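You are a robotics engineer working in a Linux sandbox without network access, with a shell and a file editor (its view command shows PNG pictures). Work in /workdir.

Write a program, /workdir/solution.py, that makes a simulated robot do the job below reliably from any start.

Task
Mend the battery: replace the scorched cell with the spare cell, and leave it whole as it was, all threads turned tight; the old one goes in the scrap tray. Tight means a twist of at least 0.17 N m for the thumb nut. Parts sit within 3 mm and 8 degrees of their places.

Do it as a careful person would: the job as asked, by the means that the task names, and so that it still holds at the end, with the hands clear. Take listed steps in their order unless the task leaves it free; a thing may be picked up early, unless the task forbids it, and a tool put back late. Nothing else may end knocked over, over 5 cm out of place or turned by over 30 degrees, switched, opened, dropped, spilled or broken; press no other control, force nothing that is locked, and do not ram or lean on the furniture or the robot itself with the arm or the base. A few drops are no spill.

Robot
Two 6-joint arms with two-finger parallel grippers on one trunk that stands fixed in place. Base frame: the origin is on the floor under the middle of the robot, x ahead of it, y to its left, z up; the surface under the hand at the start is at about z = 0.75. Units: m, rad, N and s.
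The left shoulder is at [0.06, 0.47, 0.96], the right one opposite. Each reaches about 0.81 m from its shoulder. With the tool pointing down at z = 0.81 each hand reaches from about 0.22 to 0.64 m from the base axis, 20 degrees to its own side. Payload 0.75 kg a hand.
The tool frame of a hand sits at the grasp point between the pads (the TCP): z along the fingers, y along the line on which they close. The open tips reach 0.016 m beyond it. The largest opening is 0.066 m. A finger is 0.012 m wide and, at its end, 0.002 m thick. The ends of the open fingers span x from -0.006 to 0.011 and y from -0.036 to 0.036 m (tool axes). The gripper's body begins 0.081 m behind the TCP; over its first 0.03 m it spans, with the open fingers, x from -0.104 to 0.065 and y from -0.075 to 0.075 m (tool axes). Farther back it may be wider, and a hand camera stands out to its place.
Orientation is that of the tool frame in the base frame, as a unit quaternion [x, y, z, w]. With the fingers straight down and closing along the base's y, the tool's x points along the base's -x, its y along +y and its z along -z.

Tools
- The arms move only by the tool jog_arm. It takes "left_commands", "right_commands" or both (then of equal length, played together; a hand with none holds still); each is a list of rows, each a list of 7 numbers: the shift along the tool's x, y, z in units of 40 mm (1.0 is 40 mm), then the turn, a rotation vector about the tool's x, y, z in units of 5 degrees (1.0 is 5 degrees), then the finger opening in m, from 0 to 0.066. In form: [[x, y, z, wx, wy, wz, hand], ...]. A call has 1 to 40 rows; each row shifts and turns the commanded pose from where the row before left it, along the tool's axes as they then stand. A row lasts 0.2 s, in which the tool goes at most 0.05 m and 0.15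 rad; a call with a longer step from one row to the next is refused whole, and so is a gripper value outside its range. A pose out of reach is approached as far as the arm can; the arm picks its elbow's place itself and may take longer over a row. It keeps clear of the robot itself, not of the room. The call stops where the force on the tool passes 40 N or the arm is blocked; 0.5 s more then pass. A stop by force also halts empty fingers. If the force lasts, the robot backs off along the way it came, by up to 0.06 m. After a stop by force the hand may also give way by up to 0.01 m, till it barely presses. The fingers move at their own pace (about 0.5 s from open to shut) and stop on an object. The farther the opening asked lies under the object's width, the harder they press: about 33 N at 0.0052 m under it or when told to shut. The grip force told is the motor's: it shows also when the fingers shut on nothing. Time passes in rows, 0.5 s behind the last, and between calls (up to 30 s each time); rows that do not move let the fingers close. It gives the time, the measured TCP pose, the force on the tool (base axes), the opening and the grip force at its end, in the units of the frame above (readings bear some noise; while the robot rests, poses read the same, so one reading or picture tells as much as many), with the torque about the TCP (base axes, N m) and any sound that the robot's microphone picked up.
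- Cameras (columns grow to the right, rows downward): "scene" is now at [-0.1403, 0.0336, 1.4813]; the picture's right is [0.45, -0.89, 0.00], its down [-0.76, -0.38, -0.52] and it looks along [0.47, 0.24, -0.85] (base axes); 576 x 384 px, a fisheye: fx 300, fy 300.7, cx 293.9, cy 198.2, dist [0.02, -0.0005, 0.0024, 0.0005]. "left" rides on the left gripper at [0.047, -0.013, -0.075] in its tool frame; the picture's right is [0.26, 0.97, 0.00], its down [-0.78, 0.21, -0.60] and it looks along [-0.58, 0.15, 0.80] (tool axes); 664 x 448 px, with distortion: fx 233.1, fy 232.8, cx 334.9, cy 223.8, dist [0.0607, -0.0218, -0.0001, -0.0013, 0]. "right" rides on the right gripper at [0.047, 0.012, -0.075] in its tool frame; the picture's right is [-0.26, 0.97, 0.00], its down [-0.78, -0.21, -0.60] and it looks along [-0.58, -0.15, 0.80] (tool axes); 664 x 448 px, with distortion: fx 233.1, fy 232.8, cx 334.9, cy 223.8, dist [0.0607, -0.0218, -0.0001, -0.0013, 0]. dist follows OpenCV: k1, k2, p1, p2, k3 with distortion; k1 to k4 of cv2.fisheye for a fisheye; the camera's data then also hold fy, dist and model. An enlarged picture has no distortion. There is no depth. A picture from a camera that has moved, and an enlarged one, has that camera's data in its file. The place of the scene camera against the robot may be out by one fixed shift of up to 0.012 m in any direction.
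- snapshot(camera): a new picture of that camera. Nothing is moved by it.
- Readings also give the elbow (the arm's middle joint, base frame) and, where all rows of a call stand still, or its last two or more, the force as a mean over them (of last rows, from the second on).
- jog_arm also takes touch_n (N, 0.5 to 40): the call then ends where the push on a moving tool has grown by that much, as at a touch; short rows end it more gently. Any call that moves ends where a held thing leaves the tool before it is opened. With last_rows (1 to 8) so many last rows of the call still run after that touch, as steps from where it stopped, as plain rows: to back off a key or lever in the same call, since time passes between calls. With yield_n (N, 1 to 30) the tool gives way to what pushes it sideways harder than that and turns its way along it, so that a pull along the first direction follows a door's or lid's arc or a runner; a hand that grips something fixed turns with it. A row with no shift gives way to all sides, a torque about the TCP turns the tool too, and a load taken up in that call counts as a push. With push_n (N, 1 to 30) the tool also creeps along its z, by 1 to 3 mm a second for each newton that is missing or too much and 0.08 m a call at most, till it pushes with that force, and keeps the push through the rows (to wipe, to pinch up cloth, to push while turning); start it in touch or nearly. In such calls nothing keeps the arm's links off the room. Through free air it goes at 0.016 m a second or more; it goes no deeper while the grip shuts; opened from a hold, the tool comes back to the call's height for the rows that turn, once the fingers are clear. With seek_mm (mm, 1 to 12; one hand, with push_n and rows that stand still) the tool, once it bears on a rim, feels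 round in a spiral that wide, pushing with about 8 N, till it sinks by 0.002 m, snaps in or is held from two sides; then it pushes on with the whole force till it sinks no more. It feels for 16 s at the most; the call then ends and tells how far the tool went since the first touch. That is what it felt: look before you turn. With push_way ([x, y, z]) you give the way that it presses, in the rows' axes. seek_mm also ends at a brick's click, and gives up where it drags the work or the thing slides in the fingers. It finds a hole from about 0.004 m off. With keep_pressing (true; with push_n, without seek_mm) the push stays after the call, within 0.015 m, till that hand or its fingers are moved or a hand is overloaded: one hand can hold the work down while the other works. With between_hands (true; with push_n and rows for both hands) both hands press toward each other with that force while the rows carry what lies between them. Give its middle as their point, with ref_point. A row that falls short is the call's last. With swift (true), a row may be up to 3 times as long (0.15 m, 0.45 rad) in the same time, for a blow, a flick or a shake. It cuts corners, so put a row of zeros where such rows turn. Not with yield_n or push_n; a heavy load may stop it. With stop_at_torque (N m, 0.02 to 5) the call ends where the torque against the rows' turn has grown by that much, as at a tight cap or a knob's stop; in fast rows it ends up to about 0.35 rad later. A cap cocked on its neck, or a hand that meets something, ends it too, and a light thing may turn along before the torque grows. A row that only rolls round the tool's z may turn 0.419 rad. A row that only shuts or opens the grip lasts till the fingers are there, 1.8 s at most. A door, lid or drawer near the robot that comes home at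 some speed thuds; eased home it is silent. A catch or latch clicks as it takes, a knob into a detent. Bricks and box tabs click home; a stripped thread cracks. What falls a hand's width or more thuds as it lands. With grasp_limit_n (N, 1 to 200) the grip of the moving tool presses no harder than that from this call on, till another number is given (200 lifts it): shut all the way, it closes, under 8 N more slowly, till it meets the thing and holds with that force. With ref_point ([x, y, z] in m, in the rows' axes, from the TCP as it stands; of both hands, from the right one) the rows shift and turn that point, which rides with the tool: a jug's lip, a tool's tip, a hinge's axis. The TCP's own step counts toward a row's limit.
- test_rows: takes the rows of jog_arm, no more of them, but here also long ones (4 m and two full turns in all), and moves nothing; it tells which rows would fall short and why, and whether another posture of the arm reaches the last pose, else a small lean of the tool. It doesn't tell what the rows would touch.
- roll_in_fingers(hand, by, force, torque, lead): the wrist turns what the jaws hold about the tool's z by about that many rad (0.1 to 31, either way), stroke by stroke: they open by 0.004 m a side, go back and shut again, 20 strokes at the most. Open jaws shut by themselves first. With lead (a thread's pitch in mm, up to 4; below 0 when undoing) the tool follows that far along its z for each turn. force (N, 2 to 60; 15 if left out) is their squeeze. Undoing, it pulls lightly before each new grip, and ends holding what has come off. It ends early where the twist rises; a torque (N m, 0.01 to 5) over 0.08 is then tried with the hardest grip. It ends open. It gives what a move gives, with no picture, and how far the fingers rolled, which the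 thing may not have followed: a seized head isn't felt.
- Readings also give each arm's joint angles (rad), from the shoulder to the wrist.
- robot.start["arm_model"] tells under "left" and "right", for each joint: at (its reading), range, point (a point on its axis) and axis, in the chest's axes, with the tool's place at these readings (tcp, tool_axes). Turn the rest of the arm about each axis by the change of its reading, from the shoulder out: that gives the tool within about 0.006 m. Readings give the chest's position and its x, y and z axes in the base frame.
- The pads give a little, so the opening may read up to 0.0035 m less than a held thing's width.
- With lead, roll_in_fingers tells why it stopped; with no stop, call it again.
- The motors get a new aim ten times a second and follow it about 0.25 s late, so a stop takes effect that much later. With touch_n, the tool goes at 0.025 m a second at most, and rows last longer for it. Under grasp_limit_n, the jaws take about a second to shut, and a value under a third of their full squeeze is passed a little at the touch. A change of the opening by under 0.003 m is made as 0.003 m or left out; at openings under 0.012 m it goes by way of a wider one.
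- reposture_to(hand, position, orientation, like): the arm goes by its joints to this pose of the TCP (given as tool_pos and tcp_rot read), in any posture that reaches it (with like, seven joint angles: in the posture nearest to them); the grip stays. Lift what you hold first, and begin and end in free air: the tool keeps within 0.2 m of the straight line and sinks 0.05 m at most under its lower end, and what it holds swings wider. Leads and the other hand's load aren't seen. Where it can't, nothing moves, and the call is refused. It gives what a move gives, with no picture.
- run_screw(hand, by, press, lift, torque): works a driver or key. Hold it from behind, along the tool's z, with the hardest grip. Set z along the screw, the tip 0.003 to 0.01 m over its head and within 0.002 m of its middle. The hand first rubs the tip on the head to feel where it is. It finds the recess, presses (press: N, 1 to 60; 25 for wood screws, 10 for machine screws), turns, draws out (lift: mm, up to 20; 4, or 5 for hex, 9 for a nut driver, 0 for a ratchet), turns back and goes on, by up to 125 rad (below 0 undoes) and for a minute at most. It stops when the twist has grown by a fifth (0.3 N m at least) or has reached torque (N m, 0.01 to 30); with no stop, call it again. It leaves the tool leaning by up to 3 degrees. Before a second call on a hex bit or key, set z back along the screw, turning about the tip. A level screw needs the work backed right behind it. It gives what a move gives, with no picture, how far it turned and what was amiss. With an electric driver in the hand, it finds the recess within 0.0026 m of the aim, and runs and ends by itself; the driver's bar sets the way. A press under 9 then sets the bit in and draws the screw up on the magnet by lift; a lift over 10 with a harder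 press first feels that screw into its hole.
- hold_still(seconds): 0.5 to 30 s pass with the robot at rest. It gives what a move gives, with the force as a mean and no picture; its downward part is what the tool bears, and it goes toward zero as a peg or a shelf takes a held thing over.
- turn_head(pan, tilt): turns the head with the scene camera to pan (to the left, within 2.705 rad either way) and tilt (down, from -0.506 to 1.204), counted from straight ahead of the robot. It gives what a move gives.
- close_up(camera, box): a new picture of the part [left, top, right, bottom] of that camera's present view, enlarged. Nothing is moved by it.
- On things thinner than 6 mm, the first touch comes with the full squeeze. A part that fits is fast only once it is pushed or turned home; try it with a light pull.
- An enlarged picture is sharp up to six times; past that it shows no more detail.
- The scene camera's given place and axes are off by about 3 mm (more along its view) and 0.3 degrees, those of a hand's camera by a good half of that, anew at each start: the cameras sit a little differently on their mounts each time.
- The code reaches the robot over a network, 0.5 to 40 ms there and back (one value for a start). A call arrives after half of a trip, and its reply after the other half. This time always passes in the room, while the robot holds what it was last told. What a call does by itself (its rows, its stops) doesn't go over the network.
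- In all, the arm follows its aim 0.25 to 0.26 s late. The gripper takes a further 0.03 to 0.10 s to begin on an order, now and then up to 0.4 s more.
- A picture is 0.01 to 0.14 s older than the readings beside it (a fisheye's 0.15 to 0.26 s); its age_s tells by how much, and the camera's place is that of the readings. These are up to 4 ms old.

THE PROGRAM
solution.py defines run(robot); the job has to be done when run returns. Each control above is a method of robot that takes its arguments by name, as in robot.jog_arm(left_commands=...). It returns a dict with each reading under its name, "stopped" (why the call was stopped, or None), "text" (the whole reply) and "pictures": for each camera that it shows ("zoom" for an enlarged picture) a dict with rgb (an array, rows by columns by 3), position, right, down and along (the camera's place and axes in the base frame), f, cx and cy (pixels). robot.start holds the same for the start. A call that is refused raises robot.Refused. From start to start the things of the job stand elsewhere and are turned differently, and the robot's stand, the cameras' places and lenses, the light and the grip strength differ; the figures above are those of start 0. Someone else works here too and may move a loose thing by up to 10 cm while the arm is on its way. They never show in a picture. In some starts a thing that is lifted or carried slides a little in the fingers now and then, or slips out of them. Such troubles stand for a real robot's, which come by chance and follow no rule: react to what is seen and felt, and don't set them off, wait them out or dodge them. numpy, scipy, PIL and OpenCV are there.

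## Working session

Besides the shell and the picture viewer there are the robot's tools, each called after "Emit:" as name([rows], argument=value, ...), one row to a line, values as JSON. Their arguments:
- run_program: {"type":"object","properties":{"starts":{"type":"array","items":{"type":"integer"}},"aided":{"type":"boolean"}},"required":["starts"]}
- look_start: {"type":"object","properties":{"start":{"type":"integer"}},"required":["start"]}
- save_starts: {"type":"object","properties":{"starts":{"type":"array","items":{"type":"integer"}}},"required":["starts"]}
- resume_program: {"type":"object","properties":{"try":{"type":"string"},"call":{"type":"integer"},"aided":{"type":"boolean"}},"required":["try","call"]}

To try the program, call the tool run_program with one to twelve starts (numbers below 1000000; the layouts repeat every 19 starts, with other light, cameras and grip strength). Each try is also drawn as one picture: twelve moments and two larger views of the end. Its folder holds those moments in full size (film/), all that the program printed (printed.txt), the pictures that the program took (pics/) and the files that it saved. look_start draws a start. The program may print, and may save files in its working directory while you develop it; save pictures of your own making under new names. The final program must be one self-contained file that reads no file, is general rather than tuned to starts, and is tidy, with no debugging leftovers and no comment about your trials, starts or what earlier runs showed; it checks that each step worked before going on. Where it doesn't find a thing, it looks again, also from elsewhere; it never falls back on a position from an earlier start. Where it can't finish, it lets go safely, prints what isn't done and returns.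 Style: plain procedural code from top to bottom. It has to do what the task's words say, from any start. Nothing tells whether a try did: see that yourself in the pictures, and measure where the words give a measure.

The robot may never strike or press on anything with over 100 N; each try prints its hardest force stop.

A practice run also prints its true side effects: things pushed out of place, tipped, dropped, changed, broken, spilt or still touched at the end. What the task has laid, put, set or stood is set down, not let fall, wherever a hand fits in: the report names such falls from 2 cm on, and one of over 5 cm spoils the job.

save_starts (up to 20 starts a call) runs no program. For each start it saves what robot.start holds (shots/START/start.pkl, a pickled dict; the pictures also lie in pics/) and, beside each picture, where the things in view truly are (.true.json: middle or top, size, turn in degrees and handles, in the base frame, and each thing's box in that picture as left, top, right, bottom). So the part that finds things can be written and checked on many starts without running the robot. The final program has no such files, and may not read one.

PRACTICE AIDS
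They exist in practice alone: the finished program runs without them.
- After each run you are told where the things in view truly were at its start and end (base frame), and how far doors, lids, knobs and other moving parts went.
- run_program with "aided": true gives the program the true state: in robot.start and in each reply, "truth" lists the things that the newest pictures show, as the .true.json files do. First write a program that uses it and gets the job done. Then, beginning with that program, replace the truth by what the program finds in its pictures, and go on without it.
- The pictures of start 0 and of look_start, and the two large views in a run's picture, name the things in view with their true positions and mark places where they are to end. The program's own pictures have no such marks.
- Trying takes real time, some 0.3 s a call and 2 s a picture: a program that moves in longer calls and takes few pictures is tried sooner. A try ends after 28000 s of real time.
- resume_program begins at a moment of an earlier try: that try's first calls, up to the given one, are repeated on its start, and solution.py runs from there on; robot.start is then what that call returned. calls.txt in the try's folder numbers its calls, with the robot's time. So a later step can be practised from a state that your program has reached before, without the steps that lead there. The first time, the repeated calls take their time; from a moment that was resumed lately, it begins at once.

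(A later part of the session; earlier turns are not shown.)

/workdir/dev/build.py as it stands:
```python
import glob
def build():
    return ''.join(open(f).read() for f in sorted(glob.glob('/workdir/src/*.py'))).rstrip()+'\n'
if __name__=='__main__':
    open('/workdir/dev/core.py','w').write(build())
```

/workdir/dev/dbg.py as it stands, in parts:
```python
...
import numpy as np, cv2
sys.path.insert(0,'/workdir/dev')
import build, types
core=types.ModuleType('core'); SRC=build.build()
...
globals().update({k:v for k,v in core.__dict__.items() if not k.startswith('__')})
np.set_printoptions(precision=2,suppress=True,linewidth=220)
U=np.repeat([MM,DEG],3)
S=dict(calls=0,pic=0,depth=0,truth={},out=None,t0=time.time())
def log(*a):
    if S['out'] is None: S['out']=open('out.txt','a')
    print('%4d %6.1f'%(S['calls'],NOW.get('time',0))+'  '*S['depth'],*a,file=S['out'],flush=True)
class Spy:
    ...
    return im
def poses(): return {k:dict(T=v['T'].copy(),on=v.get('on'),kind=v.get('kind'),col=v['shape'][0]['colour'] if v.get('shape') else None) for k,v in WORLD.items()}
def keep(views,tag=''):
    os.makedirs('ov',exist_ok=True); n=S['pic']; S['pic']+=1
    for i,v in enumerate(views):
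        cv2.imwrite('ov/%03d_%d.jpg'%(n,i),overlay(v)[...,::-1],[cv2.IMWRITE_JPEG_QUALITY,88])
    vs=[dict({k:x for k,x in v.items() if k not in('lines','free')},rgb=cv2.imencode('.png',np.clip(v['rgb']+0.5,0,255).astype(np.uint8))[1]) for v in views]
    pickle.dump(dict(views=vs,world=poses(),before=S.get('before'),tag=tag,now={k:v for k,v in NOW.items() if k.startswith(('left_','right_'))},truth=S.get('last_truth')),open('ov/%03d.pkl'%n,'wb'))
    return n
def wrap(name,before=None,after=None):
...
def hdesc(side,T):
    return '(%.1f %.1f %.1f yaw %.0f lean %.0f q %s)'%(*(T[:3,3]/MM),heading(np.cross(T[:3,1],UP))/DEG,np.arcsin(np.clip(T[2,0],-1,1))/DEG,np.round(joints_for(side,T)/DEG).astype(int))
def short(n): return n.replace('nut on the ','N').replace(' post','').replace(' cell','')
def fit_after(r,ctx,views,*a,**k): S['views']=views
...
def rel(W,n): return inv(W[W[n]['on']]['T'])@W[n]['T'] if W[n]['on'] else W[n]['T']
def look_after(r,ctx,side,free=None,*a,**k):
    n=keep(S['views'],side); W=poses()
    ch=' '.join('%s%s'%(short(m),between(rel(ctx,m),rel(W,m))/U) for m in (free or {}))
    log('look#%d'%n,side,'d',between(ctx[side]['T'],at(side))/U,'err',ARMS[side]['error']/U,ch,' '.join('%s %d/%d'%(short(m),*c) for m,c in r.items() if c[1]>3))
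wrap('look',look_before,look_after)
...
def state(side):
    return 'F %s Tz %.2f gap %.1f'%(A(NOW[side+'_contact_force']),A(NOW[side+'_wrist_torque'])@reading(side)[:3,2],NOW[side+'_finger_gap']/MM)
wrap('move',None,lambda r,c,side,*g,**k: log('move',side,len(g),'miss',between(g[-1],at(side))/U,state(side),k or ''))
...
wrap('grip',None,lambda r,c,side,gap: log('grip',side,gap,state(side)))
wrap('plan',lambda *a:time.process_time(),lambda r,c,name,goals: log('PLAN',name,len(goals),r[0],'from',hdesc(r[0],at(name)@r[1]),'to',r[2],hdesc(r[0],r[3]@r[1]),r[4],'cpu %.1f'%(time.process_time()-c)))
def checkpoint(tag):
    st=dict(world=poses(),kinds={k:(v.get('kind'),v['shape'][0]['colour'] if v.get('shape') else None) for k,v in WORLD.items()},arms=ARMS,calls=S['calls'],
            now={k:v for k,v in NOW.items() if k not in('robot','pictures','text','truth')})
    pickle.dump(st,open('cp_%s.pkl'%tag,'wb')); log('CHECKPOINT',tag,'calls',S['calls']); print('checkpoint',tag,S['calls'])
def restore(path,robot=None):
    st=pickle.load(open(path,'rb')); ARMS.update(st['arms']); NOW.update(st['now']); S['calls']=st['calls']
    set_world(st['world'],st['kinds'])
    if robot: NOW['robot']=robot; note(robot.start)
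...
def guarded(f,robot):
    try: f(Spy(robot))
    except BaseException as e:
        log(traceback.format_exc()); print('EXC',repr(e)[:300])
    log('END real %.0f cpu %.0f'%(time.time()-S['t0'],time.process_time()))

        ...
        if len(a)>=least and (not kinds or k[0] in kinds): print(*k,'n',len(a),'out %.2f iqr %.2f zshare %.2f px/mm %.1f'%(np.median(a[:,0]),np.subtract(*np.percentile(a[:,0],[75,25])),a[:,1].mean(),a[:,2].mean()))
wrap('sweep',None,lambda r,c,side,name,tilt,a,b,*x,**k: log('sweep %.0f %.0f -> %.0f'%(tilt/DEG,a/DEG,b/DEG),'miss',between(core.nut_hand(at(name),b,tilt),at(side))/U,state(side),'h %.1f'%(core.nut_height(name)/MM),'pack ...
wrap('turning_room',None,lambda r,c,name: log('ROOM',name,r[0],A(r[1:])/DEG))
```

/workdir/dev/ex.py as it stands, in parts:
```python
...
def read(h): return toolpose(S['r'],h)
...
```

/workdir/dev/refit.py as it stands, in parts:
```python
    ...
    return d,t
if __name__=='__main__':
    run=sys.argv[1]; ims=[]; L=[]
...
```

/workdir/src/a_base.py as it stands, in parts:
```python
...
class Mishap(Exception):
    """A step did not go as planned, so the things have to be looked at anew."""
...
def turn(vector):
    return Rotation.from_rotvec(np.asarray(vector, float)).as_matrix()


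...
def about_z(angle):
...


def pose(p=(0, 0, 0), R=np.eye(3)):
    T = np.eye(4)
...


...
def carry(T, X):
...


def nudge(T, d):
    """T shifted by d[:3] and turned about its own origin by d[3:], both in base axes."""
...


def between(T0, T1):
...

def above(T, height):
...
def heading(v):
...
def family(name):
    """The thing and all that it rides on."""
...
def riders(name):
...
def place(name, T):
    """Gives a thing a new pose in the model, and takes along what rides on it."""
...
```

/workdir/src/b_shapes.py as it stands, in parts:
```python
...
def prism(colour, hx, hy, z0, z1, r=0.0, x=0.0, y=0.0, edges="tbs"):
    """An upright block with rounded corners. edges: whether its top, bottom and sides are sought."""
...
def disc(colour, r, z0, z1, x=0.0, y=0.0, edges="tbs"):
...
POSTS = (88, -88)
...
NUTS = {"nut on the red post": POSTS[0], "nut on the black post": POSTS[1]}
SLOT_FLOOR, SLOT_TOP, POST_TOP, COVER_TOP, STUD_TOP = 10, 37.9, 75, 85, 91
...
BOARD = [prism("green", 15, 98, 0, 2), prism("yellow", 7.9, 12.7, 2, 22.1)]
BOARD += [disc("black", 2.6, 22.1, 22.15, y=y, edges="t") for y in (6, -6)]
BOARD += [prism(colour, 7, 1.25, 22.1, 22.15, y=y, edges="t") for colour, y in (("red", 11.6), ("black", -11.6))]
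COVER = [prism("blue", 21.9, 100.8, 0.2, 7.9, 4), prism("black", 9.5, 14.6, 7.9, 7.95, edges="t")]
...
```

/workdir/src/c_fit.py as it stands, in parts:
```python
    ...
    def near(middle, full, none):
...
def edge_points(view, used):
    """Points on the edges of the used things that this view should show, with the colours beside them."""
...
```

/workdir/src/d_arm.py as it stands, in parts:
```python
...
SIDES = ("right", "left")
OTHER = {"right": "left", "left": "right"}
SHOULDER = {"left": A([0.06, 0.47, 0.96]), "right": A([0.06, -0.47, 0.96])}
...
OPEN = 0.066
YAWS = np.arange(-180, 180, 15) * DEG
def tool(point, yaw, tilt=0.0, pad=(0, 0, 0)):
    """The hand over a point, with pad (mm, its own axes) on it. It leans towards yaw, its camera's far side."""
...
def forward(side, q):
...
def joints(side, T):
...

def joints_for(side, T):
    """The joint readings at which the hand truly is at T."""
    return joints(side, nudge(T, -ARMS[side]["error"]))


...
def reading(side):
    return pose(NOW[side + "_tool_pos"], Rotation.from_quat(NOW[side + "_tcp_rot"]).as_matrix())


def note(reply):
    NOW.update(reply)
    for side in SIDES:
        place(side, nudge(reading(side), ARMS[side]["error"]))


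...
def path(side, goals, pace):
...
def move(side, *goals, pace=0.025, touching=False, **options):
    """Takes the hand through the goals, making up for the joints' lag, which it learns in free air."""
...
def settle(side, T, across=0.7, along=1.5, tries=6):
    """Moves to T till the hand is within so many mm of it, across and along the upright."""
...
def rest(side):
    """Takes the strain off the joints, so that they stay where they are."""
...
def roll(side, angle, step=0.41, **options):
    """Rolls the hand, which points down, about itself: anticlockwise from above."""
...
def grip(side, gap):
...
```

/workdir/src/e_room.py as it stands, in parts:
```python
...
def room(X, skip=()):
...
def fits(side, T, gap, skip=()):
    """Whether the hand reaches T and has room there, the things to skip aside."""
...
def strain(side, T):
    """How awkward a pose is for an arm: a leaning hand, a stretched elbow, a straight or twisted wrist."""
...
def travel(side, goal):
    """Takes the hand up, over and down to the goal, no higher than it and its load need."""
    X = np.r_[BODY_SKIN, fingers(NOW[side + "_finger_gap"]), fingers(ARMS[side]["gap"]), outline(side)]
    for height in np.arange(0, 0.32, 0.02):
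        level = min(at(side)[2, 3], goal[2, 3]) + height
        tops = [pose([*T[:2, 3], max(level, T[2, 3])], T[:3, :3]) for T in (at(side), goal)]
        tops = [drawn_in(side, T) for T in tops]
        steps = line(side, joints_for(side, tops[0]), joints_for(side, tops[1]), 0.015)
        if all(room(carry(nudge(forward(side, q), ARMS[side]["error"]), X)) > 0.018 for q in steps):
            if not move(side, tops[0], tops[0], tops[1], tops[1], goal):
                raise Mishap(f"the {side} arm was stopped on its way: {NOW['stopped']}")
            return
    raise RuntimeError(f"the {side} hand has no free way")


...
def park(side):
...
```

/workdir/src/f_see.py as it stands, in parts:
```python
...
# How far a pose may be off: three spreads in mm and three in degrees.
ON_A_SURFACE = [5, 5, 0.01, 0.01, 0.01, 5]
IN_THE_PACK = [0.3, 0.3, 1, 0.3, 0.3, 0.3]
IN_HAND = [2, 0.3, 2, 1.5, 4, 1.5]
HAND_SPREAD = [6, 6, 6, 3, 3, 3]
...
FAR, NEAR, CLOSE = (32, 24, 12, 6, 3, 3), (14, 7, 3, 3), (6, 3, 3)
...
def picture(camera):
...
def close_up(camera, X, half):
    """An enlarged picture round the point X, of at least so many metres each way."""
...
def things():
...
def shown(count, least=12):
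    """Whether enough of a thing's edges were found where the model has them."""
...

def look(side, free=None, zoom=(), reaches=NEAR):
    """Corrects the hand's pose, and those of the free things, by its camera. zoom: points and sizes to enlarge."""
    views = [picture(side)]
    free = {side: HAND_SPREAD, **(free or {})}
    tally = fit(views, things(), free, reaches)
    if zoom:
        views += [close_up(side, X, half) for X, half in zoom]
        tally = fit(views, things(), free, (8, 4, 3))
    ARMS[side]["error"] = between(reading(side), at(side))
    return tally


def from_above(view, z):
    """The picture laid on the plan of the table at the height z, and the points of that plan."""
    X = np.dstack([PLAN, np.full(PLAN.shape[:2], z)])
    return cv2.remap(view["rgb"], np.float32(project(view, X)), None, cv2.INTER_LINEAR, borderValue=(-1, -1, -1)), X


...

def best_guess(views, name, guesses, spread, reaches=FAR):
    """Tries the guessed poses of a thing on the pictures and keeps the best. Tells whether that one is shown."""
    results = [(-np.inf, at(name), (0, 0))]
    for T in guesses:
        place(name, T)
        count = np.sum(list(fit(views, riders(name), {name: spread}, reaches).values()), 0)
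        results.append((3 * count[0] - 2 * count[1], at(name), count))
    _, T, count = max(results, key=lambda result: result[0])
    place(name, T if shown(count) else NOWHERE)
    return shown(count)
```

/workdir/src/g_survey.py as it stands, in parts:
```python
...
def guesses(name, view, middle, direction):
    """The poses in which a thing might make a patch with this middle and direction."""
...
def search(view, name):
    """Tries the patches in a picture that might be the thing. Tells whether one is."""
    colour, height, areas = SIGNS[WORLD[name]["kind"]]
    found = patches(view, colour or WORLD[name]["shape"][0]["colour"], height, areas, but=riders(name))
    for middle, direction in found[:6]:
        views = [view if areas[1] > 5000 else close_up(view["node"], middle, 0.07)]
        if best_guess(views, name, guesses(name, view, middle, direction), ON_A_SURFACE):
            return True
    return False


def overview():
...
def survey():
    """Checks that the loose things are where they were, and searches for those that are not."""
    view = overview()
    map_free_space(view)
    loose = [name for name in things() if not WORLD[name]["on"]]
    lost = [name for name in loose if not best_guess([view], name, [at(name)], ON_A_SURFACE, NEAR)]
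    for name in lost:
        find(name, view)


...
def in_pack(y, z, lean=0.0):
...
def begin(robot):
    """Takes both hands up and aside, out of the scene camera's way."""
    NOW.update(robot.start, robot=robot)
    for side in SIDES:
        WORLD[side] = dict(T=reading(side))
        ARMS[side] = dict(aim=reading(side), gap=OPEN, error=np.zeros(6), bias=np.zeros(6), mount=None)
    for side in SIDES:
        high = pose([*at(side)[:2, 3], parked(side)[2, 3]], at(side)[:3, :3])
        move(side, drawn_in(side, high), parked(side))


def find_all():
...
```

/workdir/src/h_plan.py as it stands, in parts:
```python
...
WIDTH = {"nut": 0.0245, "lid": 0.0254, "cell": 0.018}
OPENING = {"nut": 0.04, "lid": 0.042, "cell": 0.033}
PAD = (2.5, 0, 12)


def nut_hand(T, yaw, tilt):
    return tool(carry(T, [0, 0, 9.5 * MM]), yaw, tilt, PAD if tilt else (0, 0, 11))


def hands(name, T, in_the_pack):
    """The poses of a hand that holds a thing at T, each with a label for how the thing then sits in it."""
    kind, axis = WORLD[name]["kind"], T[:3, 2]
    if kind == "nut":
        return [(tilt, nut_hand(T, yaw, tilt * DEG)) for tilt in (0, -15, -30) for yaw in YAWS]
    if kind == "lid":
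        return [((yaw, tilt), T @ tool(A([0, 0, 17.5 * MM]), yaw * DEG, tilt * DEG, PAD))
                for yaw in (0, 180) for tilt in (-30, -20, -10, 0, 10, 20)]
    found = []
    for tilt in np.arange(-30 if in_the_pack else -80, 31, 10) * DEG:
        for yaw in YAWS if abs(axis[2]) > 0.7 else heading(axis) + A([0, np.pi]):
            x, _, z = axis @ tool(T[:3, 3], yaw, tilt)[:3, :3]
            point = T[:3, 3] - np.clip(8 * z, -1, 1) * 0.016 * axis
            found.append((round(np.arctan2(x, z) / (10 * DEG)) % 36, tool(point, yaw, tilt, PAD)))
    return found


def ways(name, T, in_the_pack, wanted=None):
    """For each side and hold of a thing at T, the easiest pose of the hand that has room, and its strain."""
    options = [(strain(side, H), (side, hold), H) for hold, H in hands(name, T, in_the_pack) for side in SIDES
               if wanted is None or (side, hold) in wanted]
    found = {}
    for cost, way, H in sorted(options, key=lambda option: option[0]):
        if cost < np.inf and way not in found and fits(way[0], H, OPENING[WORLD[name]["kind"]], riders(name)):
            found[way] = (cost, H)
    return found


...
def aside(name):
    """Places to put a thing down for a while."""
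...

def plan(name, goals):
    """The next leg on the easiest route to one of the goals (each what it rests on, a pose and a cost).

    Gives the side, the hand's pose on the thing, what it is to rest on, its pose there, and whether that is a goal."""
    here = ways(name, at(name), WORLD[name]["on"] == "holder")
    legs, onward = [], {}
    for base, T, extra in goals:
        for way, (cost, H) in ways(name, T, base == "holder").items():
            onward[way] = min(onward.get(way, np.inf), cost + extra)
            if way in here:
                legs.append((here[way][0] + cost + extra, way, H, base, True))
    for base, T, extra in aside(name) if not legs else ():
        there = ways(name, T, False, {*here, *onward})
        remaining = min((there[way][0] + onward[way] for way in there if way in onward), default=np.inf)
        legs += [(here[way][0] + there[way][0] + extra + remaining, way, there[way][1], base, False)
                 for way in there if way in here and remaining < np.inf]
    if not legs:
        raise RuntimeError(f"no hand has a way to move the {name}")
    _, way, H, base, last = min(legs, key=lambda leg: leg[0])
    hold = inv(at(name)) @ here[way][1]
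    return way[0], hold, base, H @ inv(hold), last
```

```bash
cd /workdir; python - <<'EOF'
def sub(p,a,b,n=1):
    s=open(p).read(); assert s.count(a)>=1,(p,a); open(p,'w').write(s.replace(a,b))
sub('src/b_shapes.py','''BOARD += [disc("black", 2.6, 22.1, 22.15, y=y, edges="t") for y in (6, -6)]
BOARD += [prism(colour, 7, 1.25, 22.1, 22.15, y=y, edges="t") for colour, y in (("red", 11.6), ("black", -11.6))]''','''BOARD += [disc("any", 2.6, 22.1, 22.15, y=y, edges="t") for y in (6, -6)]
BOARD += [prism("any", 7, 1.25, 22.1, 22.15, y=y, edges="t") for y in (11.6, -11.6)]''')
sub('src/d_arm.py','''def joints_for(side, T):
    """The joint readings at which the hand truly is at T."""
    return joints(side, nudge(T, -ARMS[side]["error"]))
''','''def true_pose(side, q):
    """Where the hand truly is at these joint readings."""
    return nudge(forward(side, q + ARMS[side]["offsets"]), ARMS[side]["error"])


def joints_for(side, T):
    """The joint readings at which the hand truly is at T."""
    return joints(side, nudge(T, -ARMS[side]["error"])) - ARMS[side]["offsets"]
''')
sub('src/d_arm.py','''        place(side, nudge(reading(side), ARMS[side]["error"]))
''','''        place(side, true_pose(side, joints(side, reading(side))))


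def calibrate(side):
    """Takes the hand's pose in the model as true, and finds the joint offsets that best explain all such poses."""
    arm, q = ARMS[side], joints(side, reading(side))
    slope = A([between(reading(side), forward(side, q + 1e-6 * e)) / 1e-6 for e in np.eye(6)]).T
    equations = np.c_[slope, np.eye(6, 3), between(reading(side), at(side))]
    arm["seen"][tuple(np.round(q / (20 * DEG)))] = equations / np.repeat([1 * MM, 0.3 * DEG], 3)[:, None]
    every = np.concatenate([*arm["seen"].values(), np.eye(9, 10) / np.repeat([2 * DEG, 8 * MM], [6, 3])[:, None]])
    arm["offsets"] = np.linalg.lstsq(every[:, :9], every[:, 9], rcond=None)[0][:6]
    arm["error"] = between(forward(side, q + arm["offsets"]), at(side))
''')
sub('src/e_room.py','''room(carry(nudge(forward(side, q), ARMS[side]["error"]), X))''','''room(carry(true_pose(side, q), X))''')
sub('src/g_survey.py','''        ARMS[side] = dict(aim=reading(side), gap=OPEN, error=np.zeros(6), bias=np.zeros(6), mount=None)''',
'''        ARMS[side] = dict(aim=reading(side), gap=OPEN, mount=None, seen={},
                          offsets=np.zeros(6), error=np.zeros(6), bias=np.zeros(6))''')
sub('src/f_see.py','''ON_A_SURFACE = [5, 5, 0.01, 0.01, 0.01, 5]
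''','''ON_A_SURFACE = [5, 5, 0.01, 0.01, 0.01, 5]
LYING = [5, 5, 1.5, 2, 2, 5]
''')
s=open('src/f_see.py').read(); a=s.index('def look('); b=s.index('def from_above')
s=s[:a]+'''def spread(name):
    on = WORLD[name]["on"]
    if on:
        return IN_HAND if on in SIDES else IN_THE_PACK
    return LYING if abs(at(name)[2, 2]) < 0.7 else ON_A_SURFACE


def look(side, free=None, zoom=(), reaches=NEAR):
    """Corrects the poses of the hand, of the loose things in view and of the free ones by the hand's camera.

    zoom gives points to enlarge. Tells for each thing how many edge points were found, and how many sought."""
    views = [picture(side)]
    roots = [family(name)[-1] for name in edge_points(views[0], things())["owner"]]
    loose = {name: spread(name) for name in things() if name != "mat" and roots.count(name) > 40}
    free = {side: HAND_SPREAD, **loose, **(free or {})}
    tally = fit(views, things(), free, reaches)
    if len(zoom):
        views += [close_up(side, X, 0.025) for X in zoom]
        tally = fit(views, things(), free, (6, 3, 3))
    calibrate(side)
    return tally


'''+s[b:]
s=s.replace('''def best_guess(views, name, guesses, spread, reaches=FAR):''','''def best_guess(views, name, guesses, reaches=FAR):''').replace("{name: spread}, reaches)","{name: spread(name)}, reaches)")
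open('src/f_see.py','w').write(s)
sub('src/g_survey.py',"guesses(name, view, middle, direction), ON_A_SURFACE)","guesses(name, view, middle, direction))")
sub('src/g_survey.py',"[at(name)], ON_A_SURFACE, NEAR)","[at(name)], NEAR)")

s=open('src/h_plan.py').read()
s=s.replace('''PAD = (2.5, 0, 12)


def nut_hand(T, yaw, tilt):
    return tool(carry(T, [0, 0, 9.5 * MM]), yaw, tilt, PAD if tilt else (0, 0, 11))
''','''PAD = (2.5, 0, 12)
NUT_TILTS = np.array([0, -15, -20, -25, -30, -35]) * DEG


def nut_hand(T, yaw, tilt):
    return tool(carry(T, [0, 0, 9.5 * MM]), yaw, tilt, PAD if tilt else (0, 0, 11))


def turning_room(name, T):
    """The side, the lean of its hand and the range of yaws with which a nut at T is best turned."""
    options = []
    for side in SIDES:
        yaws = heading(T[:3, 3] - SHOULDER[side]) + np.arange(-162, 163, 6) * DEG
        for tilt in NUT_TILTS:
            free = [fits(side, nut_hand(T, yaw, tilt), OPENING["nut"], [name]) for yaw in yaws]
            steps = np.diff(np.r_[0, free, 0])
            for first, end in zip(np.flatnonzero(steps > 0), np.flatnonzero(steps < 0)):
                options.append((yaws[end - 1] - yaws[first] + 2 * tilt, side, tilt, yaws[first], yaws[end - 1]))
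    if not options or max(options)[0] < -20 * DEG:
        raise RuntimeError(f"no hand has room to turn the {name}")
    return max(options)[1:]
''')
s=s.replace('''        return [(tilt, nut_hand(T, yaw, tilt * DEG)) for tilt in (0, -15, -30) for yaw in YAWS]''','''        return [(tilt, nut_hand(T, yaw, tilt)) for tilt in NUT_TILTS for yaw in YAWS]''')
s=s.replace('''    options = [(strain(side, H), (side, hold), H)''','''    if in_the_pack and WORLD[name]["kind"] == "nut":
        side, tilt, _, high = turning_room(name, T)
        return {(side, tilt): (0, nut_hand(T, high, tilt))}
    options = [(strain(side, H), (side, hold), H)''')
a=s.index('def plan(')
s=s[:a]+'''def plan(name, goals):
    """The next leg on the easiest route to one of the goals (each what it rests on, a pose and a cost).

    Gives the side and hold, the hand's pose on the thing, what that is to rest on, its pose seen from there,
    and whether that is a goal."""
    on = WORLD[name]["on"]
    here = {WORLD[name]["way"]: (0, at(on))} if on in SIDES else ways(name, at(name), on == "holder")
    legs, onward = [], {}
    for base, T, extra in goals:
        for way, (cost, H) in ways(name, T, base == "holder").items():
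            onward[way] = min(onward.get(way, np.inf), cost + extra)
            if way in here:
                legs.append((here[way][0] + cost + extra, way, H, base, T, True))
    for base, T, extra in aside(name) if not legs else ():
        there = ways(name, T, False, {*here, *onward})
        remaining = min((there[way][0] + onward[way] for way in there if way in onward), default=np.inf)
        legs += [(here[way][0] + there[way][0] + extra + remaining, way, there[way][1], base, T, False)
                 for way in there if way in here and remaining < np.inf]
    if not legs:
        raise RuntimeError(f"no hand has a way to move the {name}")
    _, way, H, base, T, last = min(legs, key=lambda leg: leg[0])
    hold = inv(at(name)) @ here[way][1]
    if WORLD[name]["kind"] != "lid":
        T = T @ pose(R=about_z(heading((inv(T) @ H @ inv(hold))[:3, 0])))
    return way, hold, base, inv(at(base)) @ T, last


'''
open('src/h_plan.py','w').write(s)
EOF
cat > src/i_handle.py <<'EOF'
# ---------------------------------------------------------------- taking and setting down

# How deep each kind of thing goes into its seat in the pack.
DEPTH = {"nut": 0.002, "lid": (STUD_TOP - POST_TOP) * MM, "cell": (SLOT_TOP - SLOT_FLOOR) * MM}


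def check(side, name, reaches=NEAR, zoom=(), free=None):
    """Measures a thing and the hand anew by the hand's camera, and makes sure that the thing is there."""
    tally = look(side, {name: free or spread(name)}, zoom, reaches)
    if not shown(np.sum([tally[other] for other in riders(name)], 0)):
        raise Mishap(f"the {name} is not where it was thought to be", name)
    return tally


def check_all(side, name, reaches):
    """Checks a thing, and that none of the loose things in view has been moved."""
    tally = check(side, name, reaches)
    for other in things():
        found, sought = np.sum([tally[rider] for rider in riders(other)], 0)
        if not WORLD[other]["on"] and sought > 40 and found < 0.3 * sought:
            raise Mishap(f"the {other} has been moved", other)


def spots_to_watch(name):
    """The points of a thing that are worth an enlarged picture."""
    if WORLD[name]["kind"] == "lid":
        return carry(at(name), A([[0, y, 10] for y in POSTS]) * MM)
    return [at(name)[:3, 3]]


def reach(side, name, hold):
    """Brings the open fingers round a thing; hold is the hand's pose on it."""
    park(OTHER[side])
    ARMS[side]["gap"] = OPEN
    travel(side, above(at(name) @ hold, 0.04))
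    check_all(side, name, FAR)
    ARMS[side]["gap"] = OPENING[WORLD[name]["kind"]]
    for _ in range(3):
        move(side, above(at(name) @ hold, 0.035))
        check(side, name)
        if np.linalg.norm(between(at(side), at(name) @ hold)[:2]) < 0.003:
            break
    move(side, above(at(name) @ hold, 0.03), at(name) @ hold, pace=0.008)
    check(side, name, CLOSE, [at(name)[:3, 3]])
    settle(side, at(name) @ hold)
    rest(side)


def holding(side, name):
    return ARMS[side]["gap"] == 0 and -0.004 < NOW[side + "_finger_gap"] - WIDTH[WORLD[name]["kind"]] < 0.002


def grasp(side, name):
    grip(side, 0)
    if not holding(side, name):
        raise Mishap(f"the {side} hand did not get hold of the {name}", name)


def check_held(side, name, reaches=NEAR, zoom=()):
    if not holding(side, name):
        raise Mishap(f"the {name} slipped out", name)
    check(side, name, reaches, zoom)


def lift(way, name):
    WORLD[name].update(on=way[0], way=way)
    move(way[0], above(at(way[0]), 0.04), pace=0.008, touching=True)
    check_held(way[0], name, zoom=spots_to_watch(name))


def set_down(side, name, base, seat):
    """Lowers a held thing till it rests; seat is its pose there, seen from the base."""
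    def hand(height):
        return above(at(base) @ seat, height) @ inv(at(name)) @ at(side)

    def height():
        return (at(name) - at(base) @ seat)[2, 3]

    depth = DEPTH[WORLD[name]["kind"]] if base == "holder" else 0
    travel(side, hand(depth + 0.02))
    check_held(side, name)
    check_all(side, name, NEAR)
    for _ in range(4):
        for _ in range(4):
            settle(side, hand(depth + 0.005), across=0.5 if depth else 2)
            check_held(side, name, CLOSE, spots_to_watch(name))
            if np.linalg.norm(between(at(name), at(base) @ seat)[:2]) < (0.7 if depth else 3) * MM:
                break
        for level in [*np.arange(depth - 0.005, 0.003, -0.01), -0.002]:
            move(side, hand(level), pace=0.004, touching=True)
            if height() > level + 0.004:
                break
        check_held(side, name, CLOSE, spots_to_watch(name))
        if height() < 0.002:
            return
        move(side, above(at(side), depth + 0.005 - height()), pace=0.008, touching=True)
    raise Mishap(f"the {name} does not go down into its place", name)


def release(side, name):
    grip(side, OPENING[WORLD[name]["kind"]])
    move(side, above(at(side), 0.04), pace=0.01)
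    check(side, name, zoom=[at(name)[:3, 3]])


def bring(name, goals):
    """Takes a thing to one of its goals, from hand to hand by way of the mat where it must.

    It rests there in the end, and the hand that still holds it is given."""
    for _ in range(5):
        way, hold, base, seat, last = plan(name, goals())
        side = way[0]
        if WORLD[name]["on"] != side:
            reach(side, name, hold)
            grasp(side, name)
            lift(way, name)
        set_down(side, name, base, seat)
        WORLD[name]["on"] = base if base == "holder" else None
        place(name, at(base) @ seat)
        if last:
            return side
        release(side, name)
    raise Mishap(f"the {name} did not get to its place", name)


EOF
cat > src/j_nuts.py <<'EOF'
# ---------------------------------------------------------------- turning the nuts

THREAD, PITCH = 5.1 * MM, 1 * MM
TIGHT = 0.32  # N m as the wrist reads it: the 0.17 asked for, the wrist's own friction, and a margin
ON_THE_STUD = [3, 3, 3, 2, 2, 0.01]


def sweep(side, name, tilt, first, last, step=0.41, **options):
    """Takes the hand round the nut from one yaw to another. Tells whether it got there."""
    if not tilt:
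        return roll(side, last - first, step, **options)
    yaws = np.linspace(first, last, int(abs(last - first) / min(step, 0.12)) + 2)[1:]
    return move(side, *[nut_hand(at(name), yaw, tilt) for yaw in yaws], touching=ARMS[side]["gap"] == 0, **options)


def on_its_stud(name, height):
    return at("holder") @ in_pack(NUTS[name], COVER_TOP + height / MM)


def off_its_seat(name):
    """How far a nut is beside its stud's axis, and how high over the cover."""
    x, y, z = carry(inv(on_its_stud(name, 0)), at(name)[:3, 3])
    return np.hypot(x, y), z


def take_anew(side, name, tilt, first, last):
    """Lets go of the nut, goes back round it and grips it again."""
    grip(side, OPENING["nut"])
    sweep(side, name, tilt, first, last)
    check(side, name, CLOSE, [at(name)[:3, 3]])
    place(name, on_its_stud(name, off_its_seat(name)[1]))
    T = nut_hand(at(name), last, tilt)
    if tilt or np.abs(between(at(side), T)[:3]).max() > 1.5 * MM:
        settle(side, T, across=1)
        rest(side)
    grasp(side, name)


def comes_off(side, name):
    """Draws lightly at the held nut. Tells whether it leaves the stud."""
    start, was = at(side), at(name)
    move(side, above(start, 0.006), pace=0.004, touching=True)
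    place(name, at(side) @ inv(start) @ was)
    check(side, name, NEAR, [at(name)[:3, 3]], ON_THE_STUD)
    if off_its_seat(name)[1] > THREAD + 2.5 * MM:
        return True
    move(side, start, touching=True)
    place(name, was)
    return False


def unscrew(name):
    """Turns a nut off its thread and lifts it."""
    side, tilt, low, high = turning_room(name, at(name))
    rise = (high - low) / (2 * np.pi) * PITCH
    reach(side, name, inv(at(name)) @ nut_hand(at(name), low, tilt))
    grasp(side, name)
    for risen in np.arange(off_its_seat(name)[1] + rise, 2 * THREAD, rise):
        sweep(side, name, tilt, low, high)
        place(name, on_its_stud(name, min(off_its_seat(name)[1] + rise, THREAD)))
        if tilt or risen > THREAD - PITCH:
            check(side, name, NEAR, [at(name)[:3, 3]], ON_THE_STUD)
            if (risen > THREAD + 0.4 * PITCH or off_its_seat(name)[0] > 1.5 * MM) and comes_off(side, name):
                return lift((side, tilt), name)
            place(name, on_its_stud(name, min(off_its_seat(name)[1], THREAD)))
        take_anew(side, name, tilt, high, low)
    raise Mishap(f"the {name} does not come off", name)


def twist(side, tilt):
    """The torque with which the hand tightens."""
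    return -(NOW[side + "_wrist_torque"] @ reading(side)[:3, 2]) / np.cos(tilt)


def yaw_of(side, near):
    """The hand's yaw, within half a turn of near."""
    return near + heading(about_z(-near) @ np.cross(at(side)[:3, 1], UP))


def tighten(side, name):
    """Turns a nut that the hand holds on its stud down and tight."""
    _, tilt, low, high = turning_room(name, at(name))
    yaw = yaw_of(side, (low + high) / 2)
    for _ in range(int(2 * THREAD / PITCH * 2 * np.pi / (high - low))):
        height, fall = off_its_seat(name)[1], (yaw - low) / (2 * np.pi) * PITCH
        step = 0.41 if height - fall > 0.7 * PITCH else 0.14
        free = sweep(side, name, tilt, yaw, low, step, stop_at_torque=0.13)
        yaw = low if free else yaw_of(side, (low + high) / 2)
        place(name, on_its_stud(name, max(height - fall, 0)))
        while not free and yaw > low and twist(side, tilt) < TIGHT:
            sweep(side, name, tilt, yaw, yaw - 5 * DEG)
            yaw -= 5 * DEG
        if twist(side, tilt) > TIGHT:
            break
        take_anew(side, name, tilt, yaw, high)
        yaw = high
    tight = twist(side, tilt) > TIGHT
    release(side, name)
    if not tight or off_its_seat(name)[1] > 1.2 * MM:
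        raise Mishap(f"the {name} did not go down tight", name)


EOF
cat > src/k_job.py <<'EOF'
# ---------------------------------------------------------------- the job

def put_aside(name):
    if WORLD[name]["on"]:
        release(bring(name, lambda: aside(name)), name)


def keep_room_for_the_lid():
    seat = plan("board", aside("board"))[3]
    WORLD["room for the lid"] = dict(T=at("mat") @ seat, solid=[prism("any", 25, 105, 0, 10)])


def take_off(nut):
    if WORLD[nut]["on"] == "holder":
        unscrew(nut)
    put_aside(nut)


def take_off_the_lid():
    WORLD.pop("room for the lid", None)
    put_aside("board")


def put_on_the_lid():
    release(bring("board", lambda: [("holder", at("holder") @ in_pack(0, POST_TOP), 0)]), "board")


def put_on(nut):
    tighten(bring(nut, lambda: [("holder", on_its_stud(nut, THREAD), 0)]), nut)
EOF
python - <<'EOF'
def sub(p,a,b,n=1):
    s=open(p).read(); assert s.count(a)>=1,(p,a); open(p,'w').write(s.replace(a,b))
p='/workdir/dev/dbg.py'
sub(p,"""lambda r,c,name,goals: log('PLAN',name,len(goals),r[0],'from',hdesc(r[0],at(name)@r[1]),'to',r[2],hdesc(r[0],r[3]@r[1]),r[4],'cpu %.1f'%(time.process_time()-c)))""",
"""lambda r,c,name,goals: log('PLAN',name,len(goals),r[0][0],'from',hdesc(r[0][0],at(name)@r[1]),'to',r[2],hdesc(r[0][0],at(r[2])@r[3]@r[1]),r[4],'cpu %.1f'%(time.process_time()-c)))""")
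sub(p,"'h %.1f'%(core.nut_height(name)/MM)","'h %.1f'%(core.off_its_seat(name)[1]/MM)")
sub(p,"wrap('turning_room',None,lambda r,c,name: log('ROOM',name,r[0],A(r[1:])/DEG))","wrap('turning_room',None,lambda r,c,name,T: log('ROOM',name,r[0],A(r[1:])/DEG))\nfor _n in ('reach','lift','set_down','release','unscrew','tighten','comes_off'): wrap(_n,lambda *a,_n=_n,**k: log(_n.upper(),*[x for x in a if isinstance(x,str)]))")
sub(p,"""    ch=' '.join('%s%s'%(short(m),between(rel(ctx,m),rel(W,m))/U) for m in (free or {}))
    log('look#%d'%n,side,'d',between(ctx[side]['T'],at(side))/U,'err',ARMS[side]['error']/U,ch,""","""    D={m:between(rel(ctx,m),rel(W,m))/U for m in things()}
    ch=' '.join('%s%s'%(short(m),np.round(d,1)) for m,d in D.items() if np.abs(d).max()>0.5)
    log('look#%d'%n,side,'d',np.round(between(ctx[side]['T'],at(side))/U,1),ch,'|',""")
sub(p,"def poses(): return {k:dict(T=v['T'].copy(),on=v.get('on'),","def poses(): return {k:dict({j:x for j,x in v.items() if j not in('shape','T')},T=v['T'].copy(),on=v.get('on'),")
sub(p,"np.set_printoptions(precision=2","np.set_printoptions(precision=1")
EOF
cat > solution.py <<'EOF'
import sys; sys.path.insert(0,'/workdir/dev')
from dbg import *
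import dbg
def job(robot):
    core.begin(robot); core.find_all(); checkpoint('found')
    core.keep_room_for_the_lid()
    for k,name in enumerate(NUTS):
        core.take_off(name); checkpoint('nut%d'%k)
    core.take_off_the_lid(); checkpoint('open')
    v=core.overview(); keep([v,core.close_up('scene',at('holder')[:3,3]+0.04*UP,0.12)])
    for side in SIDES:
        for y in (0.04,-0.04):
            T=min((tool(carry(at('holder'),[-0.02,y,0.13]),yaw,tilt) for yaw in YAWS for tilt in (0,-20*DEG)),key=lambda T:core.strain(side,T))
            if core.fits(side,T,OPEN):
                ARMS[side]['gap']=OPEN
                core.park(OTHER[side]); core.travel(side,T); core.look(side,None,[carry(at('holder'),[0,y/2,0.07]),carry(at('holder'),[0,2.2*y,0.08])])
    core.put_on_the_lid(); checkpoint('closed')
    for k,name in enumerate(NUTS):
        core.put_on(name); checkpoint('tight%d'%k)
def run(robot): guarded(job,robot)
EOF
python -c "
import sys; sys.path.insert(0,'dev')
import dbg; print('ok')"
```

```text
ok
```

```bash
cd /workdir; cat > dev/dry.py <<'EOF'
# dry run of the job's logic from a 'found' checkpoint: ideal arms, no pictures
import sys; sys.path.insert(0,'/workdir/dev')
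from dbg import *
import dbg
class Fake:
    def __init__(s):
        s.T={h:reading(h) for h in SIDES}; s.gap={h:OPEN for h in SIDES}; s.t=0; s.turn={}
    def reply(s,stopped=None,tq=0):
        r=dict(stopped=stopped,time=s.t,text='')
        for h in SIDES:
            r.update({h+'_tool_pos':s.T[h][:3,3].copy(),h+'_tcp_rot':Rotation.from_matrix(s.T[h][:3,:3]).as_quat(),h+'_finger_gap':s.gap[h],h+'_contact_force':np.zeros(3),h+'_wrist_torque':-tq*s.T[h][:3,2]})
        return r
    def near(s,h): return min((n for n in things() if WORLD[n]['kind'] in WIDTH),key=lambda n:np.linalg.norm(at(n)[:3,3]-at(h)[:3,3]))
    def jog_arm(s,left_commands=None,right_commands=None,stop_at_torque=None,**k):
        h='left' if left_commands else 'right'; tq=0; s.t+=0.5
        for r in left_commands or right_commands:
            r=A(r); assert np.linalg.norm(r[:3])*0.04<0.0501 and (np.linalg.norm(r[3:6])*5*DEG<0.1501 or abs(r[3])+abs(r[4])==0),r
            T0=s.T[h]; s.T[h]=T0@pose(r[:3]*0.04,turn(r[3:6]*5*DEG)); s.t+=0.2
            n=s.near(h); s.gap[h]=r[6] or WIDTH[WORLD[n]['kind']]-0.001
            if r[6]==0 and n in NUTS and WORLD[n]['on']=='holder':
                s.turn[n]=min(s.turn.get(n,0)+between(T0,s.T[h])[5],5.1*2*np.pi); tq=max(0,-s.turn[n]/DEG*0.011)
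                if stop_at_torque and tq>stop_at_torque: return s.reply('torque',tq)
        return s.reply(None,tq)
def dry(path,job,quiet=True):
    restore(path); dbg.keep=lambda *a:0
    for h in SIDES:
        ARMS[h].update(aim=reading(h),error=np.zeros(6),bias=np.zeros(6),offsets=np.zeros(6),seen={})
    fake=Fake(); NOW['robot']=Spy.__new__(Spy); NOW['robot'].r=fake; core.lag=lambda *a:0; core.note(fake.reply())
    core.look=lambda side,*a,**k:{n:(100,100) for n in things()}
    def ov():
        for side in SIDES: core.park(side)
    core.overview=ov; core.survey=ov; core.find_scorched=lambda:CELLS[2]
    job(); return fake.t
if __name__=='__main__':
    class F:
        def write(s,t):
            s.b=getattr(s,'b','')+t
            if s.b.endswith('\n'):
                if any(k in s.b for k in sys.argv[2].split(',')): print(' '.join(s.b.replace('nut on the ','N').replace(' post','').split())[:200])
                s.b=''
        def flush(s): pass
    dbg.S['out']=F()
    def job():
        core.keep_room_for_the_lid()
        for n in NUTS: core.take_off(n)
        core.take_off_the_lid()
        if hasattr(core,'swap_cells'): core.swap_cells()
        core.put_on_the_lid()
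        for n in NUTS: core.put_on(n)
    print('time',dry(sys.argv[1],job),'calls',S['calls'],'cpu',time.process_time())
EOF
python dev/dry.py runs/015_start1/cp_found.pkl PLAN,ROOM,STOP; python dev/dry.py runs/015_start17/cp_found.pkl PLAN,STOP
```

```text
12 0.0 PLAN board 14 right from (344.6 -59.8 860.5 yaw -0 lean -0 q [55 46 66 0 68 55]) to mat (474.5 -130.0 779.5 yaw -0 lean -0 q [39 61 55 0 64 39]) True cpu 0.2
12 0.0 ROOM Nred left [ 0. -219.4 104.6]
49 76.1 PLAN Nred 80 left from (342.2 28.2 911.1 yaw 105 lean -0 q [ -57 48 52 0 80 -162]) to mat (352.0 92.0 775.0 yaw -60 lean -0 q [-52 51 76 0 53 8]) True cpu 8.4
54 87.2 ROOM Nblack right [ 0. -35.2 210.8]
99 168.3 PLAN Nblack 80 right from (342.1 -147.8 911.6 yaw -149 lean 0 q [ 49 30 83 0 68 -162]) to mat (276.0 20.0 775.5 yaw -15 lean -0 q [66 61 56 0 63 81]) True cpu 8.3
105 182.3 PLAN board 14 right from (344.6 -59.8 860.5 yaw -0 lean -0 q [55 46 66 0 68 55]) to mat (474.5 -130.0 779.5 yaw -0 lean -0 q [39 61 55 0 64 39]) True cpu 0.2
116 202.2 PLAN board 1 right from (474.5 -130.0 779.5 yaw -0 lean -0 q [39 61 55 0 64 39]) to holder (344.6 -59.8 860.5 yaw -0 lean -0 q [55 46 66 0 68 55]) True cpu 0.0
128 219.0 ROOM Nred left [ 0. -219.4 104.6]
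128 219.0 PLAN Nred 1 left from (352.0 92.0 776.5 yaw -60 lean 0 q [-52 51 76 0 54 8]) to holder (342.2 28.2 866.6 yaw 105 lean 0 q [ -57 51 56 0 73 -162]) True cpu 0.9
138 243.2 ROOM Nred left [ 0. -219.4 104.6]
162 292.9 STOPPED jog_arm torque
168 305.2 ROOM Nblack right [ 0. -35.2 210.8]
168 305.2 PLAN Nblack 1 right from (275.5 19.5 777.7 yaw 45 lean -15 q [68 53 73 -9 41 30]) to mat (223.5 19.5 771.7 yaw 45 lean -15 q [ 74 51 78 -12 38 38]) False cpu 9.4
180 328.6 ROOM Nblack right [ 0. -35.2 210.8]
180 328.6 PLAN Nblack 1 right from (224.0 20.0 770.5 yaw 45 lean -0 q [71 58 63 0 59 26]) to holder (342.1 -147.8 866.6 yaw -149 lean 0 q [ 49 33 87 0 60 -162]) True cpu 0.6
190 348.4 ROOM Nblack right [ 0. -35.2 210.8]
221 404.6 STOPPED jog_arm torque
time 414.099999999989 calls 227 cpu 33.805096812
12 0.0 PLAN board 41 right from (502.9 -99.7 860.8 yaw 0 lean -10 q [42 58 45 -7 70 44]) to mat (354.4 -100.0 779.8 yaw 0 lean -10 q [ 55 47 83 -12 45 63]) True cpu 0.9
110 300.4 PLAN Nred 80 right from (503.3 -16.5 912.9 yaw 100 lean -35 q [ 36 64 29 33 73 -70]) to mat (423.3 -11.3 776.8 yaw 15 lean -35 q [ 60 58 69 -45 35 78]) True cpu 4.1
159 383.9 PLAN Nblack 80 right from (502.7 -187.7 911.3 yaw -165 lean 0 q [ 33 49 51 0 80 -162]) to mat (428.0 -160.0 775.2 yaw -15 lean -0 q [40 51 75 0 54 55]) True cpu 5.2
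164 396.6 PLAN board 40 right from (502.9 -99.7 860.8 yaw 0 lean -10 q [42 58 45 -7 70 44]) to mat (354.4 -100.0 779.8 yaw 0 lean -10 q [ 55 47 83 -12 45 63]) True cpu 0.7
175 412.9 PLAN board 1 right from (354.4 -100.0 779.8 yaw 0 lean -10 q [ 55 47 83 -12 45 63]) to holder (502.9 -99.7 860.8 yaw 0 lean -10 q [42 58 45 -7 70 44]) True cpu 0.0
187 429.9 PLAN Nred 1 right from (423.3 -11.3 776.8 yaw 15 lean -35 q [ 60 58 69 -45 35 78]) to holder (503.3 -16.5 866.9 yaw 100 lean -35 q [ 36 66 34 34 67 -74]) True cpu 0.3
282 714.1 STOPPED jog_arm torque
287 720.1 PLAN Nblack 1 right from (428.0 -160.0 776.5 yaw -15 lean -0 q [40 51 75 0 54 55]) to holder (502.7 -187.7 866.6 yaw -165 lean 0 q [ 33 51 56 0 73 -162]) True cpu 0.4
332 806.9 STOPPED jog_arm torque
time 812.4000000000386 calls 336 cpu 16.719718612
```

```bash
cd /workdir; python - <<'EOF'
s=open('src/h_plan.py').read()
a=s.index('    legs, onward = [], {}'); b=s.index('    if not legs:\n        raise')
s=s[:a]+'''    legs = [(here[way][0] + cost + extra, way, H, base, T, True)
            for base, T, extra in goals for way, (cost, H) in ways(name, T, base == "holder", here).items()]
    if not legs:
        onward = {}
        for base, T, extra in goals:
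            for way, (cost, _) in ways(name, T, base == "holder").items():
                onward[way] = min(onward.get(way, np.inf), cost + extra)
        for base, T, extra in aside(name):
            there = ways(name, T, False, {*here, *onward})
            remaining = min((there[way][0] + onward[way] for way in there if way in onward), default=np.inf)
            legs += [(here[way][0] + there[way][0] + extra + remaining, way, there[way][1], base, T, False)
                     for way in there if way in here and remaining < np.inf]
'''+s[b:]
s=s.replace('''        return {(side, tilt): (0, nut_hand(T, high, tilt))}''','''        return {(side, tilt): (0, nut_hand(T, high, tilt))} if wanted is None or (side, tilt) in wanted else {}''')
open('src/h_plan.py','w').write(s)
for p in ('solution.py','dev/dry.py'):
    s=open(p).read()
    s=s.replace("for n in NUTS: core.put_on(n)","for n in reversed(NUTS): core.put_on(n)").replace("    for k,name in enumerate(NUTS):\n        core.put_on","    for k,name in enumerate(reversed(NUTS)):\n        core.put_on")
    open(p,'w').write(s)
EOF
python dev/dry.py runs/015_start1/cp_found.pkl PLAN,STOP | cut -c1-170;python dev/dry.py runs/015_start10/cp_found.pkl PLAN,STOP | cut -c1-170
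```

```text
12 0.0 PLAN board 14 right from (344.6 -59.8 860.5 yaw -0 lean -0 q [55 46 66 0 68 55]) to mat (474.5 -130.0 779.5 yaw -0 lean -0 q [39 61 55 0 64 39]) True cpu 0.2
49 76.1 PLAN Nred 80 left from (342.2 28.2 911.1 yaw 105 lean -0 q [ -57 48 52 0 80 -162]) to mat (352.0 92.0 775.0 yaw -60 lean -0 q [-52 51 76 0 53 8]) True cpu 1.0
99 168.3 PLAN Nblack 80 right from (342.1 -147.8 911.6 yaw -149 lean 0 q [ 49 30 83 0 68 -162]) to mat (276.0 20.0 775.5 yaw -15 lean -0 q [66 61 56 0 63 81]) True cpu 1.
105 182.3 PLAN board 14 right from (344.6 -59.8 860.5 yaw -0 lean -0 q [55 46 66 0 68 55]) to mat (474.5 -130.0 779.5 yaw -0 lean -0 q [39 61 55 0 64 39]) True cpu 0.2
116 202.2 PLAN board 1 right from (474.5 -130.0 779.5 yaw -0 lean -0 q [39 61 55 0 64 39]) to holder (344.6 -59.8 860.5 yaw -0 lean -0 q [55 46 66 0 68 55]) True cpu 0.0
128 219.0 PLAN Nblack 1 right from (276.0 20.0 776.5 yaw -15 lean -0 q [66 61 56 0 64 81]) to holder (342.1 -147.8 866.6 yaw -149 lean 0 q [ 49 33 87 0 60 -162]) True cpu
169 296.4 STOPPED jog_arm torque
175 306.1 PLAN Nred 1 left from (352.0 92.0 776.5 yaw -60 lean 0 q [-52 51 76 0 54 8]) to holder (342.2 28.2 866.6 yaw 105 lean 0 q [ -57 51 56 0 73 -162]) True cpu 0.8
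209 379.8 STOPPED jog_arm torque
time 391.8999999999899 calls 215 cpu 9.497653296
19 0.0 PLAN board 32 right from (455.1 -105.6 860.5 yaw -0 lean -0 q [43 54 51 0 75 43]) to mat (306.5 -130.0 779.5 yaw -0 lean -0 q [54 42 92 0 46 54]) True cpu 0.3
97 260.6 PLAN Nred 80 right from (454.2 -20.2 913.5 yaw 115 lean -25 q [ 41 62 30 24 82 -76]) to mat (392.0 48.0 777.4 yaw 45 lean -25 q [ 59 62 57 -10 37 21]) True cpu 0
146 344.5 PLAN Nblack 80 right from (452.2 -193.6 911.4 yaw -163 lean 0 q [ 35 39 68 0 73 -162]) to mat (386.0 -190.0 775.3 yaw 15 lean -0 q [41 44 90 0 47 26]) True cpu 
151 357.4 PLAN board 31 right from (455.1 -105.6 860.5 yaw -0 lean -0 q [43 54 51 0 75 43]) to mat (306.5 -130.0 779.5 yaw -0 lean -0 q [54 42 92 0 46 54]) True cpu 0.3
162 374.1 PLAN board 1 right from (306.5 -130.0 779.5 yaw -0 lean -0 q [54 42 92 0 46 54]) to holder (455.1 -105.6 860.5 yaw -0 lean -0 q [43 54 51 0 75 43]) True cpu 0.0
174 391.5 PLAN Nblack 1 right from (386.0 -190.0 776.5 yaw 15 lean -0 q [41 44 90 0 47 26]) to holder (452.2 -193.6 866.6 yaw -163 lean 0 q [ 35 42 72 0 66 -162]) True cp
214 464.4 STOPPED jog_arm torque
220 476.3 PLAN Nred 1 right from (392.0 48.0 777.4 yaw 45 lean -25 q [ 59 62 57 -10 37 21]) to holder (454.2 -20.2 867.5 yaw 115 lean -25 q [ 41 63 36 25 75 -79]) True cp
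295 718.3 STOPPED jog_arm torque
301 736.5 STOPPED jog_arm torque
time 740.5000000000284 calls 304 cpu 7.9468425
```

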